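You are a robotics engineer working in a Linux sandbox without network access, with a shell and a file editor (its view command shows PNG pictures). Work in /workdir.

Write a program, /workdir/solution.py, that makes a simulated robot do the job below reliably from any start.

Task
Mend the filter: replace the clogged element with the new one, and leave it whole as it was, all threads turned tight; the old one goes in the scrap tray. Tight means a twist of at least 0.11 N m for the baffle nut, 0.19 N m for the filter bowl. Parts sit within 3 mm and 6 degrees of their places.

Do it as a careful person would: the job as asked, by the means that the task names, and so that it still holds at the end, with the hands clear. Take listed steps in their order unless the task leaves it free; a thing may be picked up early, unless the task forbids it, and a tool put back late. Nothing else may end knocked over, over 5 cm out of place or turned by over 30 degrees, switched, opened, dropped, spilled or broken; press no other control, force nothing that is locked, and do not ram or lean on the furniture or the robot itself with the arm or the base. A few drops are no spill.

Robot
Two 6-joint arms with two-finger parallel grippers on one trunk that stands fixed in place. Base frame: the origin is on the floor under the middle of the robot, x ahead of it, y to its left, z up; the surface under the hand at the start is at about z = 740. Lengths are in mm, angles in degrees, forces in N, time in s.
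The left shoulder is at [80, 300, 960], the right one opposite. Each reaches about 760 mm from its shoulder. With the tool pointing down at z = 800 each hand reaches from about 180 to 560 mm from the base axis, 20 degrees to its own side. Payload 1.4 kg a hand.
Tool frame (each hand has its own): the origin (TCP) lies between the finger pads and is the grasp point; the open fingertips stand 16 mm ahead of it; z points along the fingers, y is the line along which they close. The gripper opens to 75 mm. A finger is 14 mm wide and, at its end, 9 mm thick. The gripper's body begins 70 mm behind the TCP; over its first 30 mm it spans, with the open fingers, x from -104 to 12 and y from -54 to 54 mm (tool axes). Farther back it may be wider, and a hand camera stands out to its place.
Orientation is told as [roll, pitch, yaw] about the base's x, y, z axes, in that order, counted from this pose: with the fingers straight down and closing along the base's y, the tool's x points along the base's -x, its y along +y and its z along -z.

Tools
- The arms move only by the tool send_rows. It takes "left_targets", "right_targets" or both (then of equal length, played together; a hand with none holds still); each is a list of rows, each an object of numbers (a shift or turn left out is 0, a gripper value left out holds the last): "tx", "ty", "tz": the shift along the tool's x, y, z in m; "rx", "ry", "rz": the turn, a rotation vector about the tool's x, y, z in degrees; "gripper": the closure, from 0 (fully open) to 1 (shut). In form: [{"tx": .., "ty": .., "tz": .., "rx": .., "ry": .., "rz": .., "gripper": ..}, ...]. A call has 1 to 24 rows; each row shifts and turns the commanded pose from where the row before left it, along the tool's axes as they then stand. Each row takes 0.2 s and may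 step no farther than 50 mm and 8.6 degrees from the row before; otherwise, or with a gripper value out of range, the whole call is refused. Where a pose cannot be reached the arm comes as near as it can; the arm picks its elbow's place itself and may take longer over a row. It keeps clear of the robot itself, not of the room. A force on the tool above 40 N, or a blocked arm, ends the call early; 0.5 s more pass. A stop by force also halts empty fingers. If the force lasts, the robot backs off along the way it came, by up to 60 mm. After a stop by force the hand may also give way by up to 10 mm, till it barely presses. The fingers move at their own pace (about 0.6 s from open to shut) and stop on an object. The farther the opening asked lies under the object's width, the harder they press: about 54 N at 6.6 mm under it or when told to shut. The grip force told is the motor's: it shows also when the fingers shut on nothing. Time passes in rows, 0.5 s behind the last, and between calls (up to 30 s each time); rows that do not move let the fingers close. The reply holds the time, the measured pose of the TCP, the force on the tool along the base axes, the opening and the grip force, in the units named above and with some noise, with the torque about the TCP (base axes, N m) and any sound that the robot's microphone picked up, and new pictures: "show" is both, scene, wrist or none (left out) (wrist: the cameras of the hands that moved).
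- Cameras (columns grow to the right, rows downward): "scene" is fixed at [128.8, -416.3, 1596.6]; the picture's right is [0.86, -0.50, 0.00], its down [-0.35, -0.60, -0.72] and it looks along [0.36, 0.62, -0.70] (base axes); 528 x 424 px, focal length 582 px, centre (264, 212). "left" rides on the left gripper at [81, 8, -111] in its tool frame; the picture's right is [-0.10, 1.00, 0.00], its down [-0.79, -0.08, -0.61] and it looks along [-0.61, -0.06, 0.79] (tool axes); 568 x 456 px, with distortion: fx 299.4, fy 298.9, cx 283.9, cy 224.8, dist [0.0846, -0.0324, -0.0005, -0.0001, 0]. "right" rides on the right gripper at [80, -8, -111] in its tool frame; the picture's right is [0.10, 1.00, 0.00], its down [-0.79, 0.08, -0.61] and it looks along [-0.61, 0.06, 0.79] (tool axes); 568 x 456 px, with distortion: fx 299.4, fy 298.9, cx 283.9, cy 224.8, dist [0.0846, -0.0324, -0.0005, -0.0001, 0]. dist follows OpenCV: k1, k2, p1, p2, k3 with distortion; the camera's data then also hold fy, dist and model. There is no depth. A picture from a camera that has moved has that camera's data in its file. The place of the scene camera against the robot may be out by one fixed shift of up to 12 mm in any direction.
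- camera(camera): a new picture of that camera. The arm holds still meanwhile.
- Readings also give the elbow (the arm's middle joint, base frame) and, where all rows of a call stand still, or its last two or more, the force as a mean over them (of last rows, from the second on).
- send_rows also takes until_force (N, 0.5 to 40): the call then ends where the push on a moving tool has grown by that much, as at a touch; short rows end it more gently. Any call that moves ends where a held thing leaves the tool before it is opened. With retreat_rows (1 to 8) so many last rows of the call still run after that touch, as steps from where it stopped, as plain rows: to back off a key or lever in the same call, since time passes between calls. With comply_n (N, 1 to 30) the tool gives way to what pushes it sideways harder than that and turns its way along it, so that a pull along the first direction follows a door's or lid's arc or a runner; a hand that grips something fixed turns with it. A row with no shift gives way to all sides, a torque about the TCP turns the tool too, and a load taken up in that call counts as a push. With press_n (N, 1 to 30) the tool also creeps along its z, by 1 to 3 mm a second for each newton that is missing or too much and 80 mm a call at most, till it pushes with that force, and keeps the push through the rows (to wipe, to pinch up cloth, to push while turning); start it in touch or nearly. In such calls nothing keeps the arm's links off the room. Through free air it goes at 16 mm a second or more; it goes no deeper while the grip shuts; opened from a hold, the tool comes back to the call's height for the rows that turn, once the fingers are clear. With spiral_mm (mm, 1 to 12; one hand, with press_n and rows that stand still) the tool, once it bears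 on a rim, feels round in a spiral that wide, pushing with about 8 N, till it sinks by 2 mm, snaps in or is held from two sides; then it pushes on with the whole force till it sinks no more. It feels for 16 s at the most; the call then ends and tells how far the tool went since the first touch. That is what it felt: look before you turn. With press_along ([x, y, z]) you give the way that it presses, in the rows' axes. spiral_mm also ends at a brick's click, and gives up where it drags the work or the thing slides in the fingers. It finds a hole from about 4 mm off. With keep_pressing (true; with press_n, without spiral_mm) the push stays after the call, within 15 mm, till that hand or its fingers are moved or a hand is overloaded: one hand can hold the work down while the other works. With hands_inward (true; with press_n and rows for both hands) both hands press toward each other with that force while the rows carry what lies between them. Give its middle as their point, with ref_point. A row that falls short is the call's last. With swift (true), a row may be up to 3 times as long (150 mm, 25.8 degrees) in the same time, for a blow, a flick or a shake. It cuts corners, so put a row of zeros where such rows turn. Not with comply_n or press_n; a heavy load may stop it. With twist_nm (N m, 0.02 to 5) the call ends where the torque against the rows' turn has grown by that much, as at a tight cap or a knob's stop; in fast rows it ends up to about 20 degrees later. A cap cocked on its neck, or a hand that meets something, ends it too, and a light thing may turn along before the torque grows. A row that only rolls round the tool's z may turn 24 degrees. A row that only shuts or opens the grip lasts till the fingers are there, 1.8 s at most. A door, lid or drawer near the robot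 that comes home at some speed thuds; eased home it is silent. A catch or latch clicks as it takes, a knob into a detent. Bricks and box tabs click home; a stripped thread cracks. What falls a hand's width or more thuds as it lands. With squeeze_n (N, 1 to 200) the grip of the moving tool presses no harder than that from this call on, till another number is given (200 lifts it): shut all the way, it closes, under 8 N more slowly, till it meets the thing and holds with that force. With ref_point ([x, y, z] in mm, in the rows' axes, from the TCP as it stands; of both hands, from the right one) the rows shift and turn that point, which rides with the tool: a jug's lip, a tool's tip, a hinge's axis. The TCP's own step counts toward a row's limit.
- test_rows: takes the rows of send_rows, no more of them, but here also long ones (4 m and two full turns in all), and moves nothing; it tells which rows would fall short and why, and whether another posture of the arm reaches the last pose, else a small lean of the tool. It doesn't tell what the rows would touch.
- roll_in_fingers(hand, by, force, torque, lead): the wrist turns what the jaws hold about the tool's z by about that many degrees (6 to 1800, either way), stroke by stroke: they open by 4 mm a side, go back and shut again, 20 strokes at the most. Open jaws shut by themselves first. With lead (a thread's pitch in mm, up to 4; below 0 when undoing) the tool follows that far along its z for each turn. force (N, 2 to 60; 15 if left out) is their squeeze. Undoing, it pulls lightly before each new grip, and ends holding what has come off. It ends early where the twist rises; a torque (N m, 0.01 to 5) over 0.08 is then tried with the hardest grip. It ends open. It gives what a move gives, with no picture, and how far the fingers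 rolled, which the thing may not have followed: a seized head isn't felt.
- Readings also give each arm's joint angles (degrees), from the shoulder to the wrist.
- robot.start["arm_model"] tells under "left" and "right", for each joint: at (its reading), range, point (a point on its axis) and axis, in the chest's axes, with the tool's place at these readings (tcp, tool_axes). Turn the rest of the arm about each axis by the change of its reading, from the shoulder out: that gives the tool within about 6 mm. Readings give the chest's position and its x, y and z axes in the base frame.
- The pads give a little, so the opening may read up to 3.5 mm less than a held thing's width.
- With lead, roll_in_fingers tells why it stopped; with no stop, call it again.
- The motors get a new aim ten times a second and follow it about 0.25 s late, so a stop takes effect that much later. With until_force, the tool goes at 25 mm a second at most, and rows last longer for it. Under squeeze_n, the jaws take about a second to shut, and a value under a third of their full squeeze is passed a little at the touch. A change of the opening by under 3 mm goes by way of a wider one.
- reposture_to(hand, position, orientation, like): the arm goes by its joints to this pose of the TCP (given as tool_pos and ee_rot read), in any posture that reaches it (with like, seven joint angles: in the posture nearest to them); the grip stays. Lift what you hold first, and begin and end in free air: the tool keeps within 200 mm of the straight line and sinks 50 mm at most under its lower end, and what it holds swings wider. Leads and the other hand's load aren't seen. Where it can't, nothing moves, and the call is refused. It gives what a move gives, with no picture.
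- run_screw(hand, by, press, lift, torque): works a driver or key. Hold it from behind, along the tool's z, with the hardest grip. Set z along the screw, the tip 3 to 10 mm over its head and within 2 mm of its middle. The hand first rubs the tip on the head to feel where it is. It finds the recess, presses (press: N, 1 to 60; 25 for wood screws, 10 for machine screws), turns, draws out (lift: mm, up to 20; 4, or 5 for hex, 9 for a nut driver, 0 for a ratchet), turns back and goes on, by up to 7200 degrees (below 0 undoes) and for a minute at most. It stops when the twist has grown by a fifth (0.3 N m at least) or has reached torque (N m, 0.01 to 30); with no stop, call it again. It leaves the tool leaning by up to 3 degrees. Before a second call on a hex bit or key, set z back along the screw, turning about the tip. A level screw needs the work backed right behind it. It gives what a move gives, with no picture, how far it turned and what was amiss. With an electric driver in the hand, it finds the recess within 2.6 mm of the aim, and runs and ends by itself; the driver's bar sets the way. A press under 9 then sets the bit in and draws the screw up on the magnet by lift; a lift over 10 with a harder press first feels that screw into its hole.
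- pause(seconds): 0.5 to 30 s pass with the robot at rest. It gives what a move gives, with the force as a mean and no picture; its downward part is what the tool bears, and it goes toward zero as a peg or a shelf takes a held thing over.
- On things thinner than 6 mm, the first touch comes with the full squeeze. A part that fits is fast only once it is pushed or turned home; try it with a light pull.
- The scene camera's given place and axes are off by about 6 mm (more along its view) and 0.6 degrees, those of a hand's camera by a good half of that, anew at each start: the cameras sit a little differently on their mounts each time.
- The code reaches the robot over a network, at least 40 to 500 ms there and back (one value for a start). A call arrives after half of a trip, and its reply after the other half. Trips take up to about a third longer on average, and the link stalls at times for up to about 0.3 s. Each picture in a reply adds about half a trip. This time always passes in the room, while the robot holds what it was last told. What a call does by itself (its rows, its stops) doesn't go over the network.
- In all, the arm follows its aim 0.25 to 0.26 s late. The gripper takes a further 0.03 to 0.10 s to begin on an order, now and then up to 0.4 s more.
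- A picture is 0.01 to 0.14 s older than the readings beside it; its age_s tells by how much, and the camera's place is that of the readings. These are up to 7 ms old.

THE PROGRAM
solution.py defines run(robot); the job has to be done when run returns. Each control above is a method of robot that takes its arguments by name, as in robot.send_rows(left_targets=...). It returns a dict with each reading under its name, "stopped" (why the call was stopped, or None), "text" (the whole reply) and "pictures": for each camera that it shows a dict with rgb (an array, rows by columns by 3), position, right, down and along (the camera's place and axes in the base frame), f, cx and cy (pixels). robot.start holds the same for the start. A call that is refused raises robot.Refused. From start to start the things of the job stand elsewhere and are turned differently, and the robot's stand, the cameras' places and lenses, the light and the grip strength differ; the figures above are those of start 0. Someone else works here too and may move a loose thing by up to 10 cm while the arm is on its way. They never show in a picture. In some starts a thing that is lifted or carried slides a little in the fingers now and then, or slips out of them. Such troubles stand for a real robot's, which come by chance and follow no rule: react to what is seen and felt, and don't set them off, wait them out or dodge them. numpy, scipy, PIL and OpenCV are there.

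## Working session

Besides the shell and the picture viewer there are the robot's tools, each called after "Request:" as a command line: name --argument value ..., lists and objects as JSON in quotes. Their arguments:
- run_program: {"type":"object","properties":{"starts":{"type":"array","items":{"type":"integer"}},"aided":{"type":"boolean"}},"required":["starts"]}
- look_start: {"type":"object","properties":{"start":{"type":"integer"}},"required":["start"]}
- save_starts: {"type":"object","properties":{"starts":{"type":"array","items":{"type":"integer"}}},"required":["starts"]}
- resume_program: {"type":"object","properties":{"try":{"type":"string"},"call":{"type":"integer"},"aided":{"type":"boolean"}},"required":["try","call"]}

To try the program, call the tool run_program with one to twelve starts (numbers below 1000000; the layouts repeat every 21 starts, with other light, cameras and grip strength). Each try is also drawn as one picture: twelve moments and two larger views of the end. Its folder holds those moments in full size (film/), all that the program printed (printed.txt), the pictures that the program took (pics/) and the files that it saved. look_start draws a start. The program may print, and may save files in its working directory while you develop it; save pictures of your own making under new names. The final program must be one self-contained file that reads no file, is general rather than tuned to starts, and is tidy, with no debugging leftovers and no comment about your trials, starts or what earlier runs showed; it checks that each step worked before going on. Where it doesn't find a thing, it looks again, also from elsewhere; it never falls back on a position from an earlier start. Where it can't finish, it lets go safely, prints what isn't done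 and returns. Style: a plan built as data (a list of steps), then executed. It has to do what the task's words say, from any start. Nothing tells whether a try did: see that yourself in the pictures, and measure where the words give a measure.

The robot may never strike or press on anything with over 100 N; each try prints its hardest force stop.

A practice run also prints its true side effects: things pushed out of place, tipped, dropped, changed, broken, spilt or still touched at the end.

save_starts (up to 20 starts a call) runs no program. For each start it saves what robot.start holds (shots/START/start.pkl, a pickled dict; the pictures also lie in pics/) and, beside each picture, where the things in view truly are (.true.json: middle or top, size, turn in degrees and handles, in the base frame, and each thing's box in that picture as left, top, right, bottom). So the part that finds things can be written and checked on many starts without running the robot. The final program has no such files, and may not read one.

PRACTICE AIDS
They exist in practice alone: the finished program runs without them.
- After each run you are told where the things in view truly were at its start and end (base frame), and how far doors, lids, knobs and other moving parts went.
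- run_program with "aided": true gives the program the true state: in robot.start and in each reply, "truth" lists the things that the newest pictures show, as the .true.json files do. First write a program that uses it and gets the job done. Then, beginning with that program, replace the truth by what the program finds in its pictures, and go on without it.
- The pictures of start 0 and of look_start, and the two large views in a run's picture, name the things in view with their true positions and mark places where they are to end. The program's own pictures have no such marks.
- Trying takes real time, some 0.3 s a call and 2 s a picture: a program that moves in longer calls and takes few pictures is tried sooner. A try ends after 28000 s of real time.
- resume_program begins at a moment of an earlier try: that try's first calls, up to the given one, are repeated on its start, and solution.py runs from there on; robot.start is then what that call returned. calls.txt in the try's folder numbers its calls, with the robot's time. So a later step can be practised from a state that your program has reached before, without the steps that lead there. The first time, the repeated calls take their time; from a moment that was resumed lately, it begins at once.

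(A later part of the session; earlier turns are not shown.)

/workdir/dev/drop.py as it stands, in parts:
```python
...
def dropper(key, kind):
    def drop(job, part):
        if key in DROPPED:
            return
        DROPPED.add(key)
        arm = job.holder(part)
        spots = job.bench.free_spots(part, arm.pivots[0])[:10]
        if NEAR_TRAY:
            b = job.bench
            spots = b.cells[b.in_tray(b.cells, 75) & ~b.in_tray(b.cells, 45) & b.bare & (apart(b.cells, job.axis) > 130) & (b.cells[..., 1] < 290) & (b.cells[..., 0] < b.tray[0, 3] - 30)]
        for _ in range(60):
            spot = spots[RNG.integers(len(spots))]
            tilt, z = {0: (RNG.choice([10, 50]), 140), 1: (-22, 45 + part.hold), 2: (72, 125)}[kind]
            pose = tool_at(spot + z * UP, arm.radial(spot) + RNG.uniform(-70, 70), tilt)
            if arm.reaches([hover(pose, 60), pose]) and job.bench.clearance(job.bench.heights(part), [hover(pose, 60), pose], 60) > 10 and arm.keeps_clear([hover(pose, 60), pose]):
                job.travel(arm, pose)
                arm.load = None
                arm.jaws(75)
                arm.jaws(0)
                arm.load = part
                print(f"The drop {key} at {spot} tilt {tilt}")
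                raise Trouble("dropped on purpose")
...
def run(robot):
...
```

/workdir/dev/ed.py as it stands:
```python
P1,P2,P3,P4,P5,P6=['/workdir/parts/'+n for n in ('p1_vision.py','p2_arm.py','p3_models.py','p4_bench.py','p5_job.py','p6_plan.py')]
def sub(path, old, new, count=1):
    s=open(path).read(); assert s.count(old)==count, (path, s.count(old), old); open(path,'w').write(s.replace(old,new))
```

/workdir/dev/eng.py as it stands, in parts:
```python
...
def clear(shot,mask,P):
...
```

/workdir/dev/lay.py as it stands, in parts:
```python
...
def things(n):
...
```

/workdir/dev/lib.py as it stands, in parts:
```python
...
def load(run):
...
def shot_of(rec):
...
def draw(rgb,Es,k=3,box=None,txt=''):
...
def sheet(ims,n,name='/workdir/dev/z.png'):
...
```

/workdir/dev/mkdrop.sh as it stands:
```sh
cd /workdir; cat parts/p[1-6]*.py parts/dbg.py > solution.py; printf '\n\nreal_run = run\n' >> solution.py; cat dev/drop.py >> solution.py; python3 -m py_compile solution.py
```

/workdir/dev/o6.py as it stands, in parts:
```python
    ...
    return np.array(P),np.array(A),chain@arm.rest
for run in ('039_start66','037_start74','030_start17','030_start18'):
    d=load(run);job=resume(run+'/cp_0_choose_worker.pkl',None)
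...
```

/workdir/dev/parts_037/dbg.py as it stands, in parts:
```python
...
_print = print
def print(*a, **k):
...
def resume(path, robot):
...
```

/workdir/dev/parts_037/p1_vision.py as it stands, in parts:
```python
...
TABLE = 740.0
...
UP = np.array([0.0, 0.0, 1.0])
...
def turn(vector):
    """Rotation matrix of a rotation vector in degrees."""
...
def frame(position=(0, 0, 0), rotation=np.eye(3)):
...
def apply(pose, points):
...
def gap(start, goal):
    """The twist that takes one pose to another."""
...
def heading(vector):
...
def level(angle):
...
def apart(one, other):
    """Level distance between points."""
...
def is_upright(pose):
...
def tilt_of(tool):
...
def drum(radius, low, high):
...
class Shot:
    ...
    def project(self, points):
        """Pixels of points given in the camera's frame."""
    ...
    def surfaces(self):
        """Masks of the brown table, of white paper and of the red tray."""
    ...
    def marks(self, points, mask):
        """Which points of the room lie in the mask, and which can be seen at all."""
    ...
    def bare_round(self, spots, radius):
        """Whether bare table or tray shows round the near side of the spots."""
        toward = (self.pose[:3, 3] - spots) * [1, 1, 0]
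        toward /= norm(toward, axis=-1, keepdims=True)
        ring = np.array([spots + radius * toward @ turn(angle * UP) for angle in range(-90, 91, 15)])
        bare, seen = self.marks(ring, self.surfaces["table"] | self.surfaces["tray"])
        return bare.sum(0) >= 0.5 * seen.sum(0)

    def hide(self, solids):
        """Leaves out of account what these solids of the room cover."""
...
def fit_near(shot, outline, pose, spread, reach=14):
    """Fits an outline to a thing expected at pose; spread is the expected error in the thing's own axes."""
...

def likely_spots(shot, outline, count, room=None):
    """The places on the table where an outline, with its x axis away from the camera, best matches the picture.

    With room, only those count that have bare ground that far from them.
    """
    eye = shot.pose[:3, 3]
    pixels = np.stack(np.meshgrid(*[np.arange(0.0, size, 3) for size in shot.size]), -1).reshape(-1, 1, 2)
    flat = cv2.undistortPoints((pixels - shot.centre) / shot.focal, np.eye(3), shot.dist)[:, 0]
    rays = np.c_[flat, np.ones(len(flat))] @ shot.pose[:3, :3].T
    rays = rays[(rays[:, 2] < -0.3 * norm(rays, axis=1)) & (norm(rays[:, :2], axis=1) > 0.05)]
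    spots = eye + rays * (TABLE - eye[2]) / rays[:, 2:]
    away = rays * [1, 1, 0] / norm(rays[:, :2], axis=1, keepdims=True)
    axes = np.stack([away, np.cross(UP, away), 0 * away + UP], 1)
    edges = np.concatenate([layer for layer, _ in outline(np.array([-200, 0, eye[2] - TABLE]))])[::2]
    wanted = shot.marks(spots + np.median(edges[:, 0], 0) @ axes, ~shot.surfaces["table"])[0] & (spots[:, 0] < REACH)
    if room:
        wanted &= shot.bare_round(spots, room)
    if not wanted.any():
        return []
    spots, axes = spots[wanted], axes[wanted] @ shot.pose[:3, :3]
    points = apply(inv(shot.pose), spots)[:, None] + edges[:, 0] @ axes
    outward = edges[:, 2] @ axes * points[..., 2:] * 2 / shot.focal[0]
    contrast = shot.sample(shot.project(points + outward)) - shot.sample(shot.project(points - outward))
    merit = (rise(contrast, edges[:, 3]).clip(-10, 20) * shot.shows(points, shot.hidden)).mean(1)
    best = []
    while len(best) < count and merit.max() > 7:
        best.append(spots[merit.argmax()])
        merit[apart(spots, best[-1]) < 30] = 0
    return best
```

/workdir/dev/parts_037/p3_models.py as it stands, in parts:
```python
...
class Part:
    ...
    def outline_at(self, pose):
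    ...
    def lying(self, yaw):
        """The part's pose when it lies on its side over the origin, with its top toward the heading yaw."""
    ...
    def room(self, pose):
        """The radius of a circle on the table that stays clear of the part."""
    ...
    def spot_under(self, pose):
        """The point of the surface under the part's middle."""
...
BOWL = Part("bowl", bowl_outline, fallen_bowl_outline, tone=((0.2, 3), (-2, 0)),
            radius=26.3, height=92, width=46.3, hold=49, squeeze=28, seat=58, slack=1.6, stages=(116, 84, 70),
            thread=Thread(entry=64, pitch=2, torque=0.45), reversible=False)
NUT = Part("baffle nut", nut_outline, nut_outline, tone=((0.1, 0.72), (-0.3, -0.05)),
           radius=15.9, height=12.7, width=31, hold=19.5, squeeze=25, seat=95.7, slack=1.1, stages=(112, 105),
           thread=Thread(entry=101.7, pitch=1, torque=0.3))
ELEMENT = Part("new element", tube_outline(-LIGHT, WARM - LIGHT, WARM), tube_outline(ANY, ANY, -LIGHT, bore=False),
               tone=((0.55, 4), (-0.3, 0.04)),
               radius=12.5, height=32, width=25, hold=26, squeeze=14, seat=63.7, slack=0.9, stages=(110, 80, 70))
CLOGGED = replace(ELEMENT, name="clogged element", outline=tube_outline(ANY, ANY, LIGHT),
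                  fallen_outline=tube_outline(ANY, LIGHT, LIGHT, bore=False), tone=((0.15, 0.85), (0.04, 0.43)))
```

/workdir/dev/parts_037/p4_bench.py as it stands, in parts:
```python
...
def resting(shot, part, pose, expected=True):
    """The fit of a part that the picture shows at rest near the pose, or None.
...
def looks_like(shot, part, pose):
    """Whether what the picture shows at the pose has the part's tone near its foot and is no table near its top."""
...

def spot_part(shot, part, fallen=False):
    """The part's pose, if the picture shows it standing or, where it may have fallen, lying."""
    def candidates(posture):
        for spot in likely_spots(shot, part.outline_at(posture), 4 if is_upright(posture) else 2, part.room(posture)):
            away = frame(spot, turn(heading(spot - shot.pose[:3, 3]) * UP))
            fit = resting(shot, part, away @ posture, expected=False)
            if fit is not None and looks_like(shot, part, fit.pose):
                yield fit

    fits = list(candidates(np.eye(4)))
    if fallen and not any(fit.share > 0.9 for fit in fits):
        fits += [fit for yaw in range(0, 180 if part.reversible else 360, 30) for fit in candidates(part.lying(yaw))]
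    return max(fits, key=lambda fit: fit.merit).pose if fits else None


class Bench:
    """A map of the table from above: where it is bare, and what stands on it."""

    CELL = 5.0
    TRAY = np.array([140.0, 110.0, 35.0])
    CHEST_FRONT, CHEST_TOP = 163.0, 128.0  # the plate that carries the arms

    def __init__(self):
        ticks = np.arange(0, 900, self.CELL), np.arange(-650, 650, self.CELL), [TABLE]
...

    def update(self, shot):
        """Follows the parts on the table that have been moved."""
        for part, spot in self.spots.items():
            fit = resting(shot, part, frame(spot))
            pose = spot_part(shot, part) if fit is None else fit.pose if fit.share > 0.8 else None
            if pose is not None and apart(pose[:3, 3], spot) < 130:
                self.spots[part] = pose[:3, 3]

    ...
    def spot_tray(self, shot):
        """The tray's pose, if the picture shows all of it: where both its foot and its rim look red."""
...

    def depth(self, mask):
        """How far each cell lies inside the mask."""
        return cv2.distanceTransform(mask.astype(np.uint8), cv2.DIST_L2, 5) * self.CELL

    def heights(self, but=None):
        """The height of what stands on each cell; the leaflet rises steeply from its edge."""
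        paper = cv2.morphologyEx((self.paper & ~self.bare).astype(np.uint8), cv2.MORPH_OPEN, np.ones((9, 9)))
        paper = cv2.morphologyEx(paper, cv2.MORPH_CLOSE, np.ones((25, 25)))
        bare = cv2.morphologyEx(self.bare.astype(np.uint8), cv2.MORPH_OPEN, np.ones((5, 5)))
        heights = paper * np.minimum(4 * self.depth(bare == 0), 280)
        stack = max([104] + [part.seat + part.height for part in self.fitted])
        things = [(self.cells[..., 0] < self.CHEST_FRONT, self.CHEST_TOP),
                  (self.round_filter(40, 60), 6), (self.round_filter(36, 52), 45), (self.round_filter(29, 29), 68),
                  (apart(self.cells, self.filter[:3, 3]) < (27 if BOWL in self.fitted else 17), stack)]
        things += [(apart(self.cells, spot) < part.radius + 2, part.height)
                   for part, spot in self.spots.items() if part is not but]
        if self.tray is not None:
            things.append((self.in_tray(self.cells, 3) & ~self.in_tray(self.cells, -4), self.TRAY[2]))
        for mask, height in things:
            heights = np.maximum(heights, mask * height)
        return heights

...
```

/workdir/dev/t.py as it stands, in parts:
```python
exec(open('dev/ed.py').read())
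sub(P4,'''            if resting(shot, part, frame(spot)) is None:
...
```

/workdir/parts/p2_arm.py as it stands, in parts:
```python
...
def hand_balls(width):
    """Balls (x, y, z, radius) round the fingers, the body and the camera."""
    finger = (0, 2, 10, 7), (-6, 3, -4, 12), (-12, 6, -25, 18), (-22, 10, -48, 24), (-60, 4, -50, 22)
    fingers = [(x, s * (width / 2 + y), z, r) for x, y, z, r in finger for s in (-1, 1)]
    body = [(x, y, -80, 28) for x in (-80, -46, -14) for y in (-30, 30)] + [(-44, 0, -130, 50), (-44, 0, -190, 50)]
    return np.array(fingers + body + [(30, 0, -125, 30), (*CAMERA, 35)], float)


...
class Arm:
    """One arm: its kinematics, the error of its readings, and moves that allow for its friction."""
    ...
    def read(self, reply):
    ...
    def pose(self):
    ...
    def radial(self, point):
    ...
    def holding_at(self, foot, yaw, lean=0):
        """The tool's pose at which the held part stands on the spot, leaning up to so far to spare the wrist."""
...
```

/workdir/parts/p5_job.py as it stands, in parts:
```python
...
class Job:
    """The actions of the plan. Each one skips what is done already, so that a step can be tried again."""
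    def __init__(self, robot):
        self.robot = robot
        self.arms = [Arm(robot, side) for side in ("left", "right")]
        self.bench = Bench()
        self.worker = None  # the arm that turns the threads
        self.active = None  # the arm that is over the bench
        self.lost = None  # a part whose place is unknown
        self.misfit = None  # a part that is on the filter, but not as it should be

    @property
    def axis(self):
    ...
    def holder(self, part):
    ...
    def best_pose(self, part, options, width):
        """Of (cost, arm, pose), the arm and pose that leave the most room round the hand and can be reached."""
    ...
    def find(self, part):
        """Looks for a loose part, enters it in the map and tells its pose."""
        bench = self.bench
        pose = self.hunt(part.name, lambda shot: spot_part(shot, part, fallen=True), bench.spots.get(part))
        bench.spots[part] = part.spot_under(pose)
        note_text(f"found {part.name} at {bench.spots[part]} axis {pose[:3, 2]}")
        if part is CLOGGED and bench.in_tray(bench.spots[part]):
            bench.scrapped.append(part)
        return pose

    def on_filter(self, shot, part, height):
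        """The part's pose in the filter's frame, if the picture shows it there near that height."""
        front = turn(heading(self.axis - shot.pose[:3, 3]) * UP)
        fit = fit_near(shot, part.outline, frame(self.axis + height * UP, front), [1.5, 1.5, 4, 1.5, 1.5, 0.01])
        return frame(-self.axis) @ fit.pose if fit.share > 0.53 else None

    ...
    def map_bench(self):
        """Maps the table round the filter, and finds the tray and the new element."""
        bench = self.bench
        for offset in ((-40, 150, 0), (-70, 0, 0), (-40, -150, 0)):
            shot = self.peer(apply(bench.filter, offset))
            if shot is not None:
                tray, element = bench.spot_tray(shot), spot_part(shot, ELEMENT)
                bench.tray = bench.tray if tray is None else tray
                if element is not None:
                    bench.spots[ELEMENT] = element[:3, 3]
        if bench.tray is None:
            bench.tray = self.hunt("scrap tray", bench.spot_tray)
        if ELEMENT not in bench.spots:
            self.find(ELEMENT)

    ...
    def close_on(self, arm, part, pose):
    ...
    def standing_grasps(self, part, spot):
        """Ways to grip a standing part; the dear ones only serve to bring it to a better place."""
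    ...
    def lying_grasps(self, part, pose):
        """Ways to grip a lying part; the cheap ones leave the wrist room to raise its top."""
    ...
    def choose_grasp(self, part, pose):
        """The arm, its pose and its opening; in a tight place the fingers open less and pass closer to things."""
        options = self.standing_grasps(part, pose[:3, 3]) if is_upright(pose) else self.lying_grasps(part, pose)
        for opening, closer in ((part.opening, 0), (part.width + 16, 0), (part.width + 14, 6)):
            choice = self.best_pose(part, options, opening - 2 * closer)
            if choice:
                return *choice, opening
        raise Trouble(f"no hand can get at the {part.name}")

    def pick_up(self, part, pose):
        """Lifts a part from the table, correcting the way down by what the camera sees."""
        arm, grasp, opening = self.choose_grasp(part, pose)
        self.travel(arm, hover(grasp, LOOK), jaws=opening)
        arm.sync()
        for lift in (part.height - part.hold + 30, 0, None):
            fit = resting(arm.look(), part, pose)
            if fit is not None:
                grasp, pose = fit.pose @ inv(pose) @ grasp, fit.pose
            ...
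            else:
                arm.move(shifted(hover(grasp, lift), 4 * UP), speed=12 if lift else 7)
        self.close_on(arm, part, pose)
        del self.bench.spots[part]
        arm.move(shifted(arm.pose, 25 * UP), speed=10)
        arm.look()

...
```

```bash
cd /workdir && python3 - <<'EOF'
exec(open('dev/ed.py').read())
sub(P5,'if fit.share > 0.53 else None','if fit.share > (0.7 if part.thread else 0.45) else None')
sub(P1,'''        """Whether bare table or tray shows round the near side of the spots."""
        toward = (self.pose[:3, 3] - spots) * [1, 1, 0]
        toward /= norm(toward, axis=-1, keepdims=True)
        ring = np.array([spots + radius * toward @ turn(angle * UP) for angle in range(-90, 91, 15)])
        bare, seen = self.marks(ring, self.surfaces["table"] | self.surfaces["tray"])
        return bare.sum(0) >= 0.5 * seen.sum(0)
''','''        """Whether mostly bare table or tray shows round the spots, on their near side or all round."""
        toward = (self.pose[:3, 3] - spots) * [1, 1, 0]
        toward /= norm(toward, axis=-1, keepdims=True)
        ring = np.array([spots + radius * toward @ turn(angle * UP) for angle in range(-90, 270, 15)])
        bare, seen = self.marks(ring, self.surfaces["table"] | self.surfaces["tray"])
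        return (bare[:13].sum(0) >= 0.5 * seen[:13].sum(0)) | (bare.sum(0) >= 0.55 * seen.sum(0))
''')
sub(P2,'''    body = [(x, y, -80, 28) for x in (-80, -46, -14) for y in (-30, 30)] + [(-44, 0, -130, 50), (-44, 0, -190, 50)]
''','''    body = [(x, y, -80, 28) for x in (-80, -46, -14) for y in (-30, 30)] + [(-44, 0, -130, 50), (-44, 0, -175, 75)]
''')
sub(P2,'Balls (x, y, z, radius) round the fingers, the body and the camera.','Balls (x, y, z, radius) round the fingers, the body, the wrist and the camera.')
old=open(P4).read()
a=old.index('def spot_part(');b=old.index('class Bench:')
sub(P4,old[a:b],'')
sub(P4,'''    def update(self, shot):''','''    def leaflet(self):
        """The cells that the leaflet covers or hides."""
        paper = cv2.morphologyEx((self.paper & ~self.bare).astype(np.uint8), cv2.MORPH_OPEN, np.ones((9, 9)))
        return cv2.morphologyEx(paper, cv2.MORPH_CLOSE, np.ones((25, 25))) > 0

    def spot_part(self, shot, part, fallen=False):
        """The part's pose, if the picture shows it standing or, where it may have fallen, lying."""
        leaflet = self.cells[self.leaflet()]

        def candidates(posture, count):
            for spot in likely_spots(shot, part.outline_at(posture), count, part.room(posture)):
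                away = frame(spot, turn(heading(spot - shot.pose[:3, 3]) * UP))
                fit = resting(shot, part, away @ posture, expected=False)
                if fit and looks_like(shot, part, fit.pose) and all(apart(leaflet, part.spot_under(fit.pose)) > 8):
                    yield fit

        fits = list(candidates(np.eye(4), 4))
        if fallen and not any(fit.share > 0.9 for fit in fits):
            for yaw in range(0, 180 if part.reversible else 360, 30):
                fits += candidates(part.lying(yaw), 2)
        return max(fits, key=lambda fit: fit.merit).pose if fits else None

    def update(self, shot):''')
sub(P4,'pose = spot_part(shot, part) if','pose = self.spot_part(shot, part) if')
sub(P4,'''        paper = cv2.morphologyEx((self.paper & ~self.bare).astype(np.uint8), cv2.MORPH_OPEN, np.ones((9, 9)))
        paper = cv2.morphologyEx(paper, cv2.MORPH_CLOSE, np.ones((25, 25)))
        bare = cv2''','''        bare = cv2''')
sub(P4,'heights = paper * np.minimum','heights = self.leaflet() * np.minimum')
sub(P5,'lambda shot: spot_part(shot, part, fallen=True)','lambda shot: bench.spot_part(shot, part, fallen=True)')
sub(P5,'bench.spot_tray(shot), spot_part(shot, ELEMENT)','bench.spot_tray(shot), bench.spot_part(shot, ELEMENT)')
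# grasps that failed are not tried again at once
sub(P5,'''        self.misfit = None  # a part that is on the filter, but not as it should be
''','''        self.misfit = None  # a part that is on the filter, but not as it should be
        self.tried = []  # the grasps that have been tried since a part was last picked up
''')
sub(P5,'''        """The arm, its pose and its opening; in a tight place the fingers open less and pass closer to things."""
        options = self.standing_grasps(part, pose[:3, 3]) if is_upright(pose) else self.lying_grasps(part, pose)
''','''        """The arm, its pose and its opening; in a tight place the fingers open less and pass closer to things.

        A grasp like one that has failed comes last.
        """
        options = self.standing_grasps(part, pose[:3, 3]) if is_upright(pose) else self.lying_grasps(part, pose)
        options = [(cost + 300 * sum(norm(gap(grasp, failed)) < 25 for failed in self.tried), arm, grasp)
                   for cost, arm, grasp in options]
''')
sub(P5,'''        self.close_on(arm, part, pose)
        del self.bench.spots[part]
''','''        self.tried.append(grasp)
        self.close_on(arm, part, pose)
        self.tried.clear()
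        del self.bench.spots[part]
''')
s=open('dev/drop.py').read()
s=s.replace('''        arm = job.holder(part)
        spots = job.bench.free''','''        arm = job.holder(part)
        if arm is None: return print("The holder is missing")
        spots = job.bench.free''')
open('dev/drop.py','w').write(s)
EOF
cat > dev/o8.py <<'EOF'
exec(open('/workdir/dev/lib.py').read())
note_fit=lambda *a:None
d=load('039_start66');job=resume('039_start66/cp_5_set_aside_161.pkl',None);b=job.bench
for i in (48,49):
    p=b.spot_part(shot_of(d['shots'][i]),ELEMENT,True);_print(i,None if p is None else (ELEMENT.spot_under(p),p[:3,2]))
_print('false one to leaflet cells',apart(b.cells[b.leaflet()],np.array([492.97,-329.35,740])).min())
EOF
OMP_NUM_THREADS=1 python3 dev/o8.py; cat dev/reg.py | head -40
```

```text
48 None
49 None
false one to leaflet cells 2.1315252754776
import sys;sys.path.insert(0,'/workdir/dev')
from lib import *
import lib,time
lib.note_fit=lambda *a:None
stat={};bad=[]
for run in sorted(glob.glob('/workdir/runs/'+sys.argv[1]+'/log.pkl')):
    run=run.split('/')[-2];d=load(run)
    for i,r in enumerate(d['shots']):
        if r['pose'][2,3]<950 or i<2: continue
        T={t['name']:t for t in r['truth'] or [] if 'centre' in t}
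        s=shot_of(r);F=[f for f in r['fits'] if f[0]=='locate']
        if not F: continue
        s.hide([apply(s.pose@F[0][1],drum(32,0,160))])
        for name,part in (('element',ELEMENT),('baffle nut',NUT),('filter bowl',BOWL),('clogged element',CLOGGED)):
            t=T.get(name)
            there=t is not None and t['foot_top_z'][0]<748 and s.shows(apply(inv(s.pose),part.solid+np.r_[t['centre'][:2],740]),s.hidden).all()
            p=spot_part(s,part,len(sys.argv)>2)
            if p is not None and t is not None and (apart(part.spot_under(p),np.array(t['centre']))>35 or is_upright(p)!=(t['tilt']<45 or t['tilt']>135)): k='false'
            elif there: k='miss' if p is None else 'ok'
            else: continue
            stat[name,k]=stat.get((name,k),0)+1
            if k!='ok': bad.append((run,i,name,k))
print(sorted(stat.items()));print(bad)
```

```bash
cd /workdir && cat > dev/o8.py <<'EOF'
exec(open('/workdir/dev/lib.py').read())
note_fit=lambda *a:None
d=load('039_start66');job=resume('039_start66/cp_5_set_aside_161.pkl',None);b=job.bench
for i in (48,49):
    s=shot_of(d['shots'][i])
    pose=frame([330,93,TABLE])@ELEMENT.lying(-45)
    fit=fit_near(s,ELEMENT.outline_at(frame(rotation=pose[:3,:3])),frame(pose[:3,3]),[8,8,4,4,4,15],30)
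    fp=frame(fit.pose[:3,3],turn(fit.x[5]*UP))@frame(rotation=pose[:3,:3]);spot=ELEMENT.spot_under(fp)
    ring=np.array([spot+ELEMENT.room(pose)*level(a) for a in range(0,360,15)])
    _print(i,fit.share,fit.count,spot,s.bare_round(spot,ELEMENT.room(pose)),s.marks(ring,s.surfaces['table'])[0].astype(int),looks_like(s,ELEMENT,fp))
    for yaw in range(0,180,30):
        P=ELEMENT.lying(yaw);_print('   ',yaw,[x[:2].round() for x in likely_spots(s,ELEMENT.outline_at(P),2,ELEMENT.room(P))])
EOF
OMP_NUM_THREADS=1 python3 dev/o8.py
```

```text
48 0.9583333333333334 46 [326.03  95.79 733.68] False [1 1 1 1 1 0 0 0 0 0 0 0 0 0 1 1 1 1 1 0 0 0 0 1] True
    0 [array([594., 127.]), array([ 559., -255.])]
    30 [array([ 555., -260.]), array([588., 130.])]
    60 [array([ 555., -260.]), array([ 652., -171.])]
    90 [array([ 643., -180.]), array([ 555., -260.])]
    120 [array([ 662., -162.]), array([ 535., -277.])]
    150 [array([ 530., -281.]), array([ 559., -255.])]
49 0.8333333333333334 40 [327.05  90.07 731.48] False [1 1 1 1 1 0 0 0 0 0 0 0 0 0 1 1 1 1 1 0 0 0 0 0] True
    0 [array([ 488., -333.]), array([589., 120.])]
    30 [array([ 660., -184.]), array([ 556., -271.])]
    60 [array([ 482., -336.]), array([ 545., -278.])]
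    90 [array([ 488., -333.]), array([ 462., -366.])]
    120 [array([ 461., -351.]), array([ 493., -329.])]
    150 [array([ 493., -329.]), array([ 524., -293.])]
```

```bash
cd /workdir && python3 - <<'EOF'
exec(open('dev/ed.py').read())
sub(P1,'(bare.sum(0) >= 0.55 * seen.sum(0))','(bare.sum(0) >= 0.4 * seen.sum(0))')
sub(P1,'"""Whether mostly bare table or tray shows round the spots, on their near side or all round."""','"""Whether enough bare table or tray shows round the spots, on their near side or all round."""')
sub(P1,'def likely_spots(shot, outline, count, room=None):','def likely_spots(shot, outline, count, allowed=None):')
sub(P1,'    With room, only those count that have bare ground that far from them.\n','    allowed(spots) tells which places come into question.\n')
sub(P1,'''    if room:
        wanted &= shot.bare_round(spots, room)
''','''    if allowed:
        wanted &= allowed(spots)
''')
old=open(P4).read()
a=old.index('    def spot_part(');b=old.index('    def update(')
sub(P4,old[a:b],'''    def spot_part(self, shot, part, fallen=False):
        """The part's pose, if the picture shows it standing or, where it may have fallen, lying."""
        open_ground = self.depth(~self.leaflet()) > 10

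        def candidates(posture, count):
            def allowed(spots):
                return self.value_at(open_ground, spots) & shot.bare_round(spots, part.room(posture))

            for spot in likely_spots(shot, part.outline_at(posture), count, allowed):
                away = frame(spot, turn(heading(spot - shot.pose[:3, 3]) * UP))
                fit = resting(shot, part, away @ posture, expected=False)
                if fit and looks_like(shot, part, fit.pose) and self.value_at(open_ground, part.spot_under(fit.pose)):
                    yield fit

        fits = list(candidates(np.eye(4), 4))
        if fallen and not any(fit.share > 0.9 for fit in fits):
            for yaw in range(0, 180 if part.reversible else 360, 30):
                fits += candidates(part.lying(yaw), 2)
        return max(fits, key=lambda fit: fit.merit).pose if fits else None

''')
sub(P4,'''    def depth(self, mask):''','''    def value_at(self, grid, points):
        index = np.round((points - self.cells[0, 0])[..., :2] / self.CELL).astype(int)
        return grid[tuple(index.clip(0, np.array(grid.shape) - 1).T)]

    def depth(self, mask):''')
s=open('dev/reg.py').read()
s=s.replace("run=run.split('/')[-2];d=load(run)","run=run.split('/')[-2];d=load(run);bench=resume(run+'/cp_0_choose_worker.pkl',None).bench").replace("p=spot_part(s,","p=bench.spot_part(s,").replace('print(sorted','_print(sorted').replace(';print(bad)',';_print(bad)')
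open('dev/reg.py','w').write(s)
EOF
cat > dev/o8.py <<'EOF'
exec(open('/workdir/dev/lib.py').read())
note_fit=lambda *a:None
d=load('039_start66');job=resume('039_start66/cp_5_set_aside_161.pkl',None);b=job.bench
for i in (48,49):
    p=b.spot_part(shot_of(d['shots'][i]),ELEMENT,True);_print(i,None if p is None else (ELEMENT.spot_under(p),p[:3,2]))
EOF
export OMP_NUM_THREADS=1 OPENBLAS_NUM_THREADS=1; python3 dev/o8.py
python3 dev/reg.py '034_*' f > /tmp/r1.txt 2>&1 &
python3 dev/reg.py '037_start[67][4-9]' f > /tmp/r2.txt 2>&1; wait; cat /tmp/r1.txt /tmp/r2.txt
```

```text
48 (array([325.93,  95.87, 733.97]), array([ 0.56, -0.83,  0.  ]))
49 (array([327.62,  89.87, 733.96]), array([-0.53,  0.85,  0.  ]))
Still running in the background as job /tmp/bash_jobs.1000/9e6a569a3a30 (pid 4122).
```

```bash
cat /tmp/r1.txt /tmp/r2.txt; ps aux | grep reg.py | head
```

```text
Traceback (most recent call last):
  File "/workdir/dev/reg.py", line 11, in <module>
    s=shot_of(r);F=[f for f in r['fits'] if f[0]=='locate']
  File "/workdir/dev/lib.py", line 16, in shot_of
    v=rec['shot'];s=Shot(dict(rgb=v['rgb'],f=v['focal'][0],fy=v['focal'][1],cx=v['centre'][0],cy=v['centre'][1],dist=v['dist'],right=v['pose'][:3,0],down=v['pose'][:3,1],along=v['pose'][:3,2],position=v['pose'][:3,3]));s.hidden=v['hidden'];return s
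                    ~~~~^^^^^^^^^^^^^^^^^^^^^^^^^^^^^^^^^^^^^^^^^^^^^^^^^^^^^^^^^^^^^^^^^^^^^^^^^^^^^^^^^^^^^^^^^^^^^^^^^^^^^^^^^^^^^^^^^^^^^^^^^^^^^^^^^^^^^^^^^^^^^^^^^^^^^^^^^^^^^^^^^^^^^^^^^^^^^^^^^^^^^^^^^^^^^^^^^^
  File "/workdir/parts/p1_vision.py", line 145, in __init__
    r, g, b = np.moveaxis(self.rgb.astype(np.float32), 2, 0)
              ~~~~~~~~~~~^^^^^^^^^^^^^^^^^^^^^^^^^^^^^^^^^^^
numpy.exceptions.AxisError: source: axis 2 is out of bounds for array of dimension 0
agent     4334  0.0  0.0   4320  2616 ?        S    19:22   0:00 grep reg.py
```

```bash
cd /workdir; ls -la runs/034_start42/shots.bin runs/034_start24/shots.bin 2>&1; for i in $(seq 50); do pgrep -f reg.py >/dev/null || break; sleep 10; done; cat /tmp/r2.txt
```

```text
-rw-r--r-- 1 agent agent 29488148 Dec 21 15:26 runs/034_start24/shots.bin
-rw-r--r-- 1 agent agent 28615426 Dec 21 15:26 runs/034_start42/shots.bin
```

```bash
cd /workdir; pkill -f reg.py; python3 - <<'EOF'
s=open('dev/reg.py').read()
s=s.replace("if r['pose'][2,3]<950 or i<2: continue","if r['pose'][2,3]<950 or i<2 or r['shot']['rgb'] is None or hash((i,len(d['shots'])))%4: continue")
s=s.replace("            p=bench.spot_part","            t0=time.time();p=bench.spot_part")
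s=s.replace("            if k!='ok': bad.append((run,i,name,k))","            _print(run,i,name,k,round(time.time()-t0,1),flush=True)")
open('dev/reg.py','w').write(s)
EOF
export OMP_NUM_THREADS=1 OPENBLAS_NUM_THREADS=1
timeout 540 python3 dev/reg.py '034_*' f > /tmp/r1.txt 2>&1 &
timeout 540 python3 dev/reg.py '03[79]_start*' f > /tmp/r2.txt 2>&1; wait; cat /tmp/r1.txt /tmp/r2.txt | grep "^03" | awk '{print $3,$(NF-1)}' | sort | uniq -c; grep -hv " ok " /tmp/r1.txt /tmp/r2.txt | cut -c1-200
```

```text
Traceback (most recent call last):
  File "/workdir/dev/reg.py", line 22, in <module>
    _print(run,i,name,k,round(time.time()-t0,1),flush=True)
    ^^^^^^
NameError: name '_print' is not defined. Did you mean: 'print'?
Traceback (most recent call last):
  File "/workdir/dev/reg.py", line 22, in <module>
    _print(run,i,name,k,round(time.time()-t0,1),flush=True)
    ^^^^^^
NameError: name '_print' is not defined. Did you mean: 'print'?
```

```bash
cd /workdir; sed -i 's/_print(/print(/g' dev/reg.py
export OMP_NUM_THREADS=1 OPENBLAS_NUM_THREADS=1
timeout 540 python3 dev/reg.py '034_*' f > /tmp/r1.txt 2>&1 &
timeout 540 python3 dev/reg.py '03[79]_start*' f > /tmp/r2.txt 2>&1; wait; cat /tmp/r1.txt /tmp/r2.txt | grep "^03" | awk '{print $3,$(NF-1)}' | sort | uniq -c; grep -hv " ok " /tmp/r1.txt /tmp/r2.txt | cut -c1-200
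```

```text
      1 baffle false
      8 baffle ok
      2 clogged miss
     12 clogged ok
      2 element false
      1 element miss
     36 element ok
      1 filter false
     20 filter ok
[(('baffle nut', 'ok'), 4), (('clogged element', 'ok'), 10), (('element', 'ok'), 11), (('filter bowl', 'ok'), 9)]
[]
037_start69 4 element false 4.1
037_start69 42 element miss 3.7
037_start71 71 baffle nut false 3.1
037_start72 30 filter bowl false 7.6
037_start73 34 element false 4.1
037_start73 55 clogged element miss 4.3
037_start73 56 clogged element miss 4.4
```

```bash
cd /workdir; cat > dev/o9.py <<'EOF'
exec(open('/workdir/dev/lib.py').read())
note_fit=lambda *a:None
old={'__name__':'old'}
for f in sorted(glob.glob('/workdir/dev/parts_037/p*.py')): exec(open(f).read(),old)
old['note_fit']=note_fit
ims=[]
for run,i,pn,name in (('037_start69',4,'ELEMENT','element'),('037_start71',71,'NUT','baffle nut'),('037_start72',30,'BOWL','filter bowl'),('037_start73',34,'ELEMENT','element'),('037_start69',42,'ELEMENT','element'),('037_start73',55,'CLOGGED','clogged element')):
    d=load(run);r=d['shots'][i];bench=resume(run+'/cp_0_choose_worker.pkl',None).bench
    part=globals()[pn];s=shot_of(r);F=[f for f in r['fits'] if f[0]=='locate'];s.hide([apply(s.pose@F[0][1],drum(32,0,160))])
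    p=bench.spot_part(s,part,True)
    so=object.__new__(old['Shot']);vars(so).update(vars(s))
    po=old['spot_part'](so,old[pn],True)
    t=[t for t in r['truth'] if t['name']==name and 'centre' in t][0]
    f=lambda p:None if p is None else (part.spot_under(p).round(),p[:3,2].round(1))
    fit=None if p is None else resting(s,part,p)
    _print(run,i,pn,'new',f(p),fit and (round(fit.share,2),fit.count),'old',f(po),'truth',t['centre'],t['tilt'])
    E=[(s.project(apply(inv(s.pose)@q,part.solid)),c) for q,c in ((p,(255,0,0)),) if q is not None]
    ims.append(draw(s.rgb,E,.8,txt=f'{run} {i} {pn}'))
sheet(ims,3)
EOF
OMP_NUM_THREADS=1 python3 dev/o9.py
```

```text
037_start69 4 ELEMENT new (array([ 403., -203.,  746.]), array([0., 0., 1.])) (np.float64(0.81), np.int64(52)) old (array([ 403., -203.,  746.]), array([0., 0., 1.])) truth [401.0, -158.0, 756.0] 0
037_start71 71 NUT new (array([ 333., -203.,  739.]), array([1. , 0.3, 0. ])) (np.float64(0.77), np.int64(37)) old (array([ 333., -203.,  739.]), array([1. , 0.3, 0. ])) truth [437.0, -55.0, 842.0] 0
037_start72 30 BOWL new (array([ 630., -292.,  736.]), array([-0.8,  0.6,  0. ])) (np.float64(1.0), np.int64(35)) old (array([ 630., -292.,  736.]), array([-0.8,  0.6,  0. ])) truth [437.0, -55.0, 844.0] 0
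037_start73 34 ELEMENT new (array([ 476., -397.,  742.]), array([0.6, 0.8, 0. ])) (np.float64(0.67), np.int64(32)) old (array([ 477., -400.,  741.]), array([0.6, 0.8, 0. ])) truth [509.0, -205.0, 756.0] 0
037_start69 42 ELEMENT new None None old None truth [472.0, -180.0, 756.0] 0
037_start73 55 CLOGGED new None None old None truth [516.0, 165.0, 756.0] 0
```

View /workdir/dev/z.png

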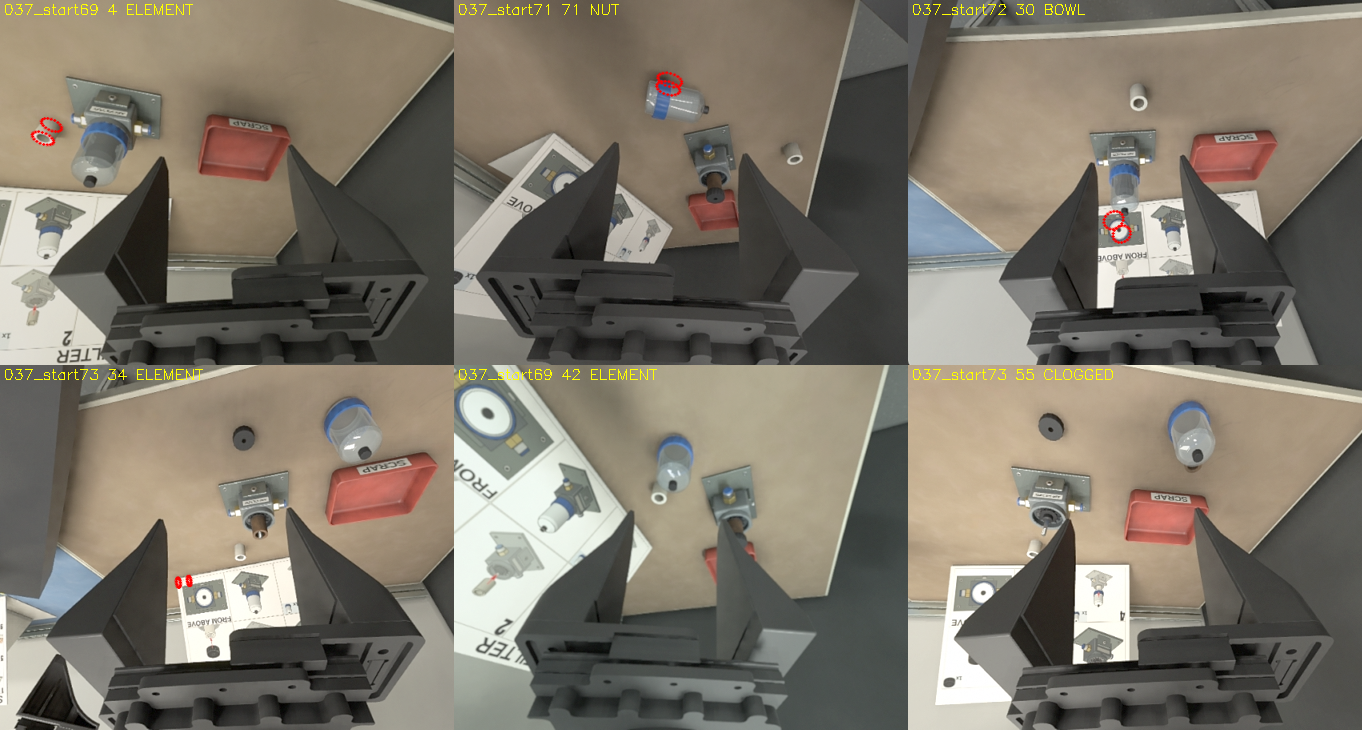

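```bash
cd /workdir; cat > dev/o9.py <<'EOF'
exec(open('/workdir/dev/lib.py').read())
ims=[]
for run in ('037_start72','037_start73','037_start74','039_start66','039_start63','037_start68','037_start69','037_start70'):
    b=resume(run+'/cp_0_choose_worker.pkl',None).bench
    im=np.zeros((*b.bare.shape,3),np.uint8);im[b.bare]=(130,90,50);im[b.leaflet()]=(0,0,200);im[b.paper&~b.bare]=(255,255,255);im[b.paper&b.bare]=(255,255,0);im[b.paper&~b.bare&b.leaflet()]=(150,150,255)
    im=cv2.resize(im[::-1,::-1],None,fx=1.3,fy=1.3,interpolation=cv2.INTER_NEAREST);cv2.putText(im,run,(3,225),0,.4,(0,255,0),1);ims.append(im)
sheet(ims,4)
EOF
python3 dev/o9.py
```

```text
(no output)
```

View /workdir/dev/z.png

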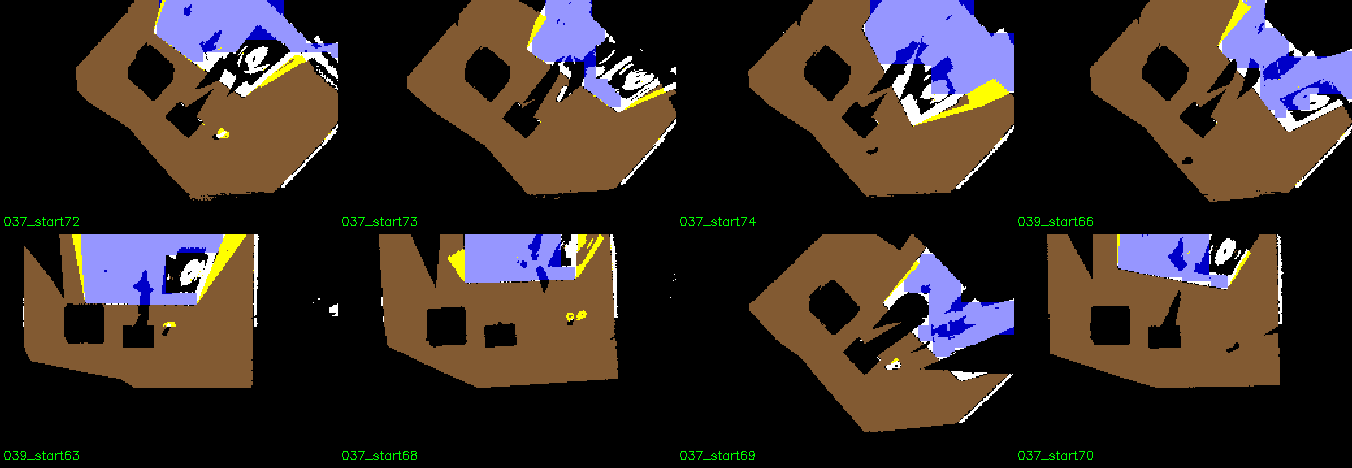

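```bash
cd /workdir; python3 - <<'EOF'
exec(open('dev/ed.py').read())
sub(P4,'''        paper = cv2.morphologyEx((self.paper & ~self.bare).astype(np.uint8), cv2.MORPH_OPEN, np.ones((9, 9)))
        return cv2.morphologyEx(paper, cv2.MORPH_CLOSE, np.ones((25, 25))) > 0
''','''        joined = self.depth(self.depth(~self.paper | self.bare) < 70) > 65
        covered = joined & ~self.bare_ground()
        return self.depth(self.depth(covered) < 25) < 30
''')
sub(P4,'''    def leaflet(self):
        """The cells that the leaflet covers or hides."""
''','''    def bare_ground(self):
        """The bare cells, less the specks that only look like table."""
        return cv2.morphologyEx(self.bare.astype(np.uint8), cv2.MORPH_OPEN, np.ones((5, 5))) > 0

    def leaflet(self):
        """The cells that the leaflet covers or hides: paper with its drawings filled in, less thin strips."""
''')
sub(P4,'''        bare = cv2.morphologyEx(self.bare.astype(np.uint8), cv2.MORPH_OPEN, np.ones((5, 5)))
        heights = self.leaflet() * np.minimum(4 * self.depth(bare == 0), 280)
''','''        heights = self.leaflet() * np.minimum(4 * self.depth(~self.bare_ground()), 280)
''')
s=open('dev/o9.py').read()
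s=s.replace("('037_start72','037_start73','037_start74','039_start66','039_start63','037_start68','037_start69','037_start70')","['037_start%d'%i for i in range(63,75)]+['034_start%d'%i for i in (24,36,37,38,39,40,41,53)]")
s=s.replace("im[b.leaflet()]=(0,0,200)","im[b.leaflet()]=(0,0,200);im[b.leaflet()&b.bare]=(255,0,0)")
open('dev/o9.py','w').write(s)
EOF
python3 dev/o9.py
```

```text
(no output)
```

View /workdir/dev/z.png

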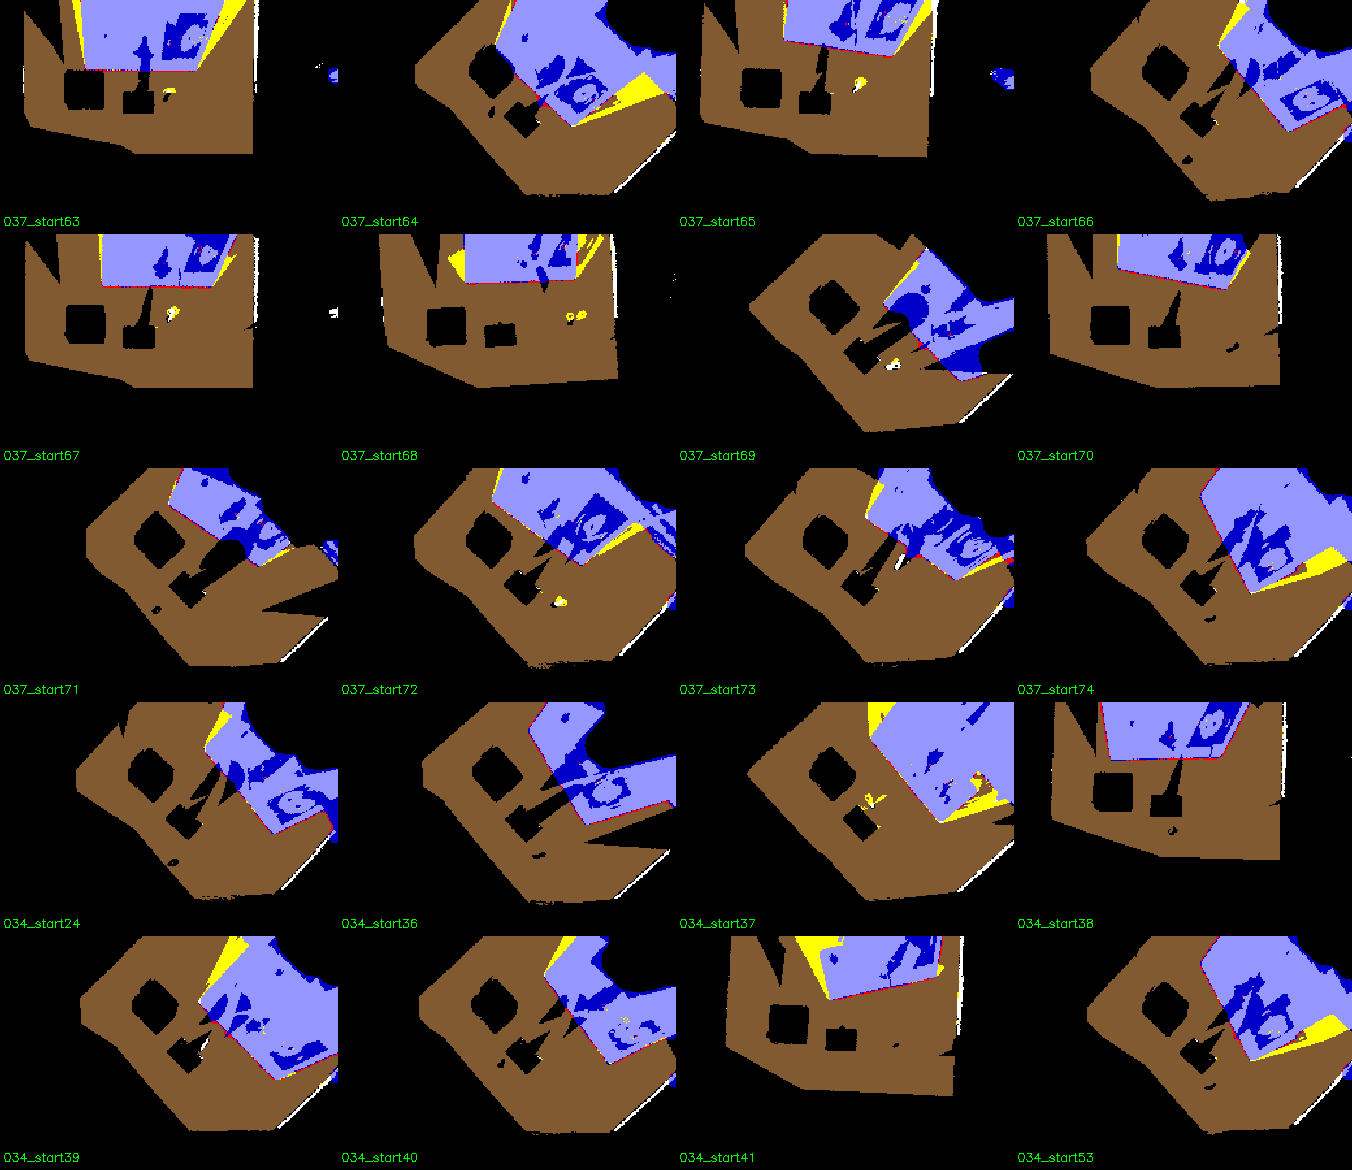

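```bash
cd /workdir; python3 - <<'EOF'
exec(open('dev/ed.py').read())
sub(P4,'open_ground = self.depth(~self.leaflet()) > 10','open_ground = self.depth(self.heights(part) < 40) > 8')
EOF
cat > dev/cov3.py <<'EOF'
exec(open('/workdir/dev/lib.py').read())
Arm.keeps_clear=lambda s,p:True;Arm.outward=1
Job.make_room=lambda s,a:None
last=['']
def note_text(t): last[0]=t
seen={}
for d in sorted(glob.glob('/workdir/runs/03[14]_start*')+glob.glob('/workdir/runs/028_start*')):
    if os.path.exists(d+'/cp_4_fetch.pkl'): seen[int(d.split('start')[-1])%21]=d.split('/')[-1]
for n,r in sorted(seen.items())[int(sys.argv[1])::2]:
    job=resume(r+'/cp_4_fetch.pkl',None);b=job.bench;job.tried=[];out=[]
    out.append('leaf %.0f'%apart(b.cells[b.leaflet()],b.spots[ELEMENT]).min())
    for part in (ELEMENT,NUT,BOWL):
        try:
            arm,g,o=job.choose_grasp(part,frame(b.spots[part]));out.append(f"{arm.side[0]} m{last[0].split()[3]} t{tilt_of(g):.0f}")
        except Trouble: out.append('NONE')
    b.spots.pop(CLOGGED,None);arm=job.worker;arm.load=CLOGGED;arm.grip=inv(CLOGGED.grasp(np.zeros(3),0))
    ok=[]
    for x in (0,-25,25):
        spot=apply(b.tray,(x,0,4))
        c=job.best_pose(CLOGGED,[(0.05*abs(s),arm,arm.holding_at(spot,arm.radial(spot)+s)) for s in range(-90,91,15)],CLOGGED.opening)
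        ok.append(last[0].split()[3] if c else '-')
    _print(n,r,out,'tray',ok,flush=True)
EOF
export OMP_NUM_THREADS=1 OPENBLAS_NUM_THREADS=1
python3 dev/cov3.py 0 > /tmp/c1.txt 2>&1 &
python3 dev/cov3.py 1 > /tmp/c2.txt 2>&1; wait; sort -n /tmp/c1.txt /tmp/c2.txt
```

```text
0 034_start42 ['leaf 104', 'l m-7.4 t30', 'l m-25.0 t30', 'l m-25.0 t30'] tray ['-14.7', '-10.0', '-11.3']
1 031_start22 ['leaf 174', 'l m-24.1 t30', 'l m-25.0 t30', 'l m-25.0 t30'] tray ['-16.0', '-8.7', '-6.1']
2 031_start23 ['leaf 140', 'l m-20.4 t30', 'l m-25.0 t30', 'l m-25.0 t30'] tray ['-14.7', '-10.0', '-11.3']
3 034_start45 ['leaf 373', 'l m-24.2 t30', 'l m-25.0 t30', 'l m-25.0 t30'] tray ['-12.7', '-8.3', '-']
4 034_start46 ['leaf 120', 'l m-17.3 t30', 'l m-25.0 t30', 'l m-25.0 t30'] tray ['-14.7', '-10.0', '-9.5']
5 028_start26 ['leaf 161', 'r m-19.0 t30', 'l m-25.0 t30', 'l m-25.0 t30'] tray ['-15.1', '-10.4', '-9.7']
6 031_start27 ['leaf 149', 'r m-18.2 t30', 'l m-25.0 t30', 'l m-25.0 t30'] tray ['-12.8', '-9.2', '-2.5']
7 031_start28 ['leaf 229', 'r m-19.0 t30', 'l m-25.0 t30', 'l m-25.0 t30'] tray ['-15.0', '-9.4', '-10.2']
8 034_start29 ['leaf 361', 'l m-25.0 t30', 'l m-25.0 t30', 'l m-25.0 t30'] tray ['-12.2', '-10.0', '-11.2']
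9 031_start30 ['leaf 180', 'l m-25.0 t30', 'l m-25.0 t30', 'l m-25.0 t30'] tray ['-8.8', '-9.4', '-']
10 031_start31 ['leaf 57', 'r m-9.5 t30', 'l m-25.0 t30', 'l m-25.0 t30'] tray ['-13.0', '-7.8', '-9.9']
11 034_start53 ['leaf 191', 'l m-22.0 t30', 'l m-25.0 t30', 'l m-25.0 t30'] tray ['-13.4', '-8.1', '-1.6']
12 031_start33 ['leaf 193', 'l m-21.7 t30', 'l m-25.0 t30', 'l m-25.0 t30'] tray ['-12.0', '-8.7', '-']
13 031_start34 ['leaf 297', 'r m-19.0 t30', 'l m-25.0 t30', 'l m-25.0 t30'] tray ['-16.1', '-11.2', '-9.4']
14 031_start35 ['leaf 122', 'r m-19.0 t30', 'l m-25.0 t30', 'l m-25.0 t30'] tray ['-16.1', '-11.5', '-10.1']
15 034_start36 ['leaf 221', 'l m-23.5 t30', 'l m-25.0 t30', 'l m-25.0 t30'] tray ['-', '-9.6', '-']
16 034_start37 ['leaf 153', 'r m1.4 t30', 'l m-25.0 t30', 'l m-25.0 t30'] tray ['-12.2', '-9.2', '-3.4']
17 034_start38 ['leaf 280', 'l m-23.5 t30', 'l m-25.0 t30', 'l m-25.0 t30'] tray ['-15.8', '-11.1', '-10.2']
18 034_start39 ['leaf 106', 'r m67.1 t-12', 'l m-25.0 t30', 'l m-25.0 t30'] tray ['-12.1', '-9.7', '-']
19 034_start40 ['leaf 329', 'l m-24.2 t30', 'l m-25.0 t30', 'l m-25.0 t30'] tray ['-13.9', '-9.7', '-']
20 034_start41 ['leaf 211', 'r m-19.0 t30', 'l m-25.0 t30', 'l m-25.0 t30'] tray ['-16.1', '-10.7', '-10.9']
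```

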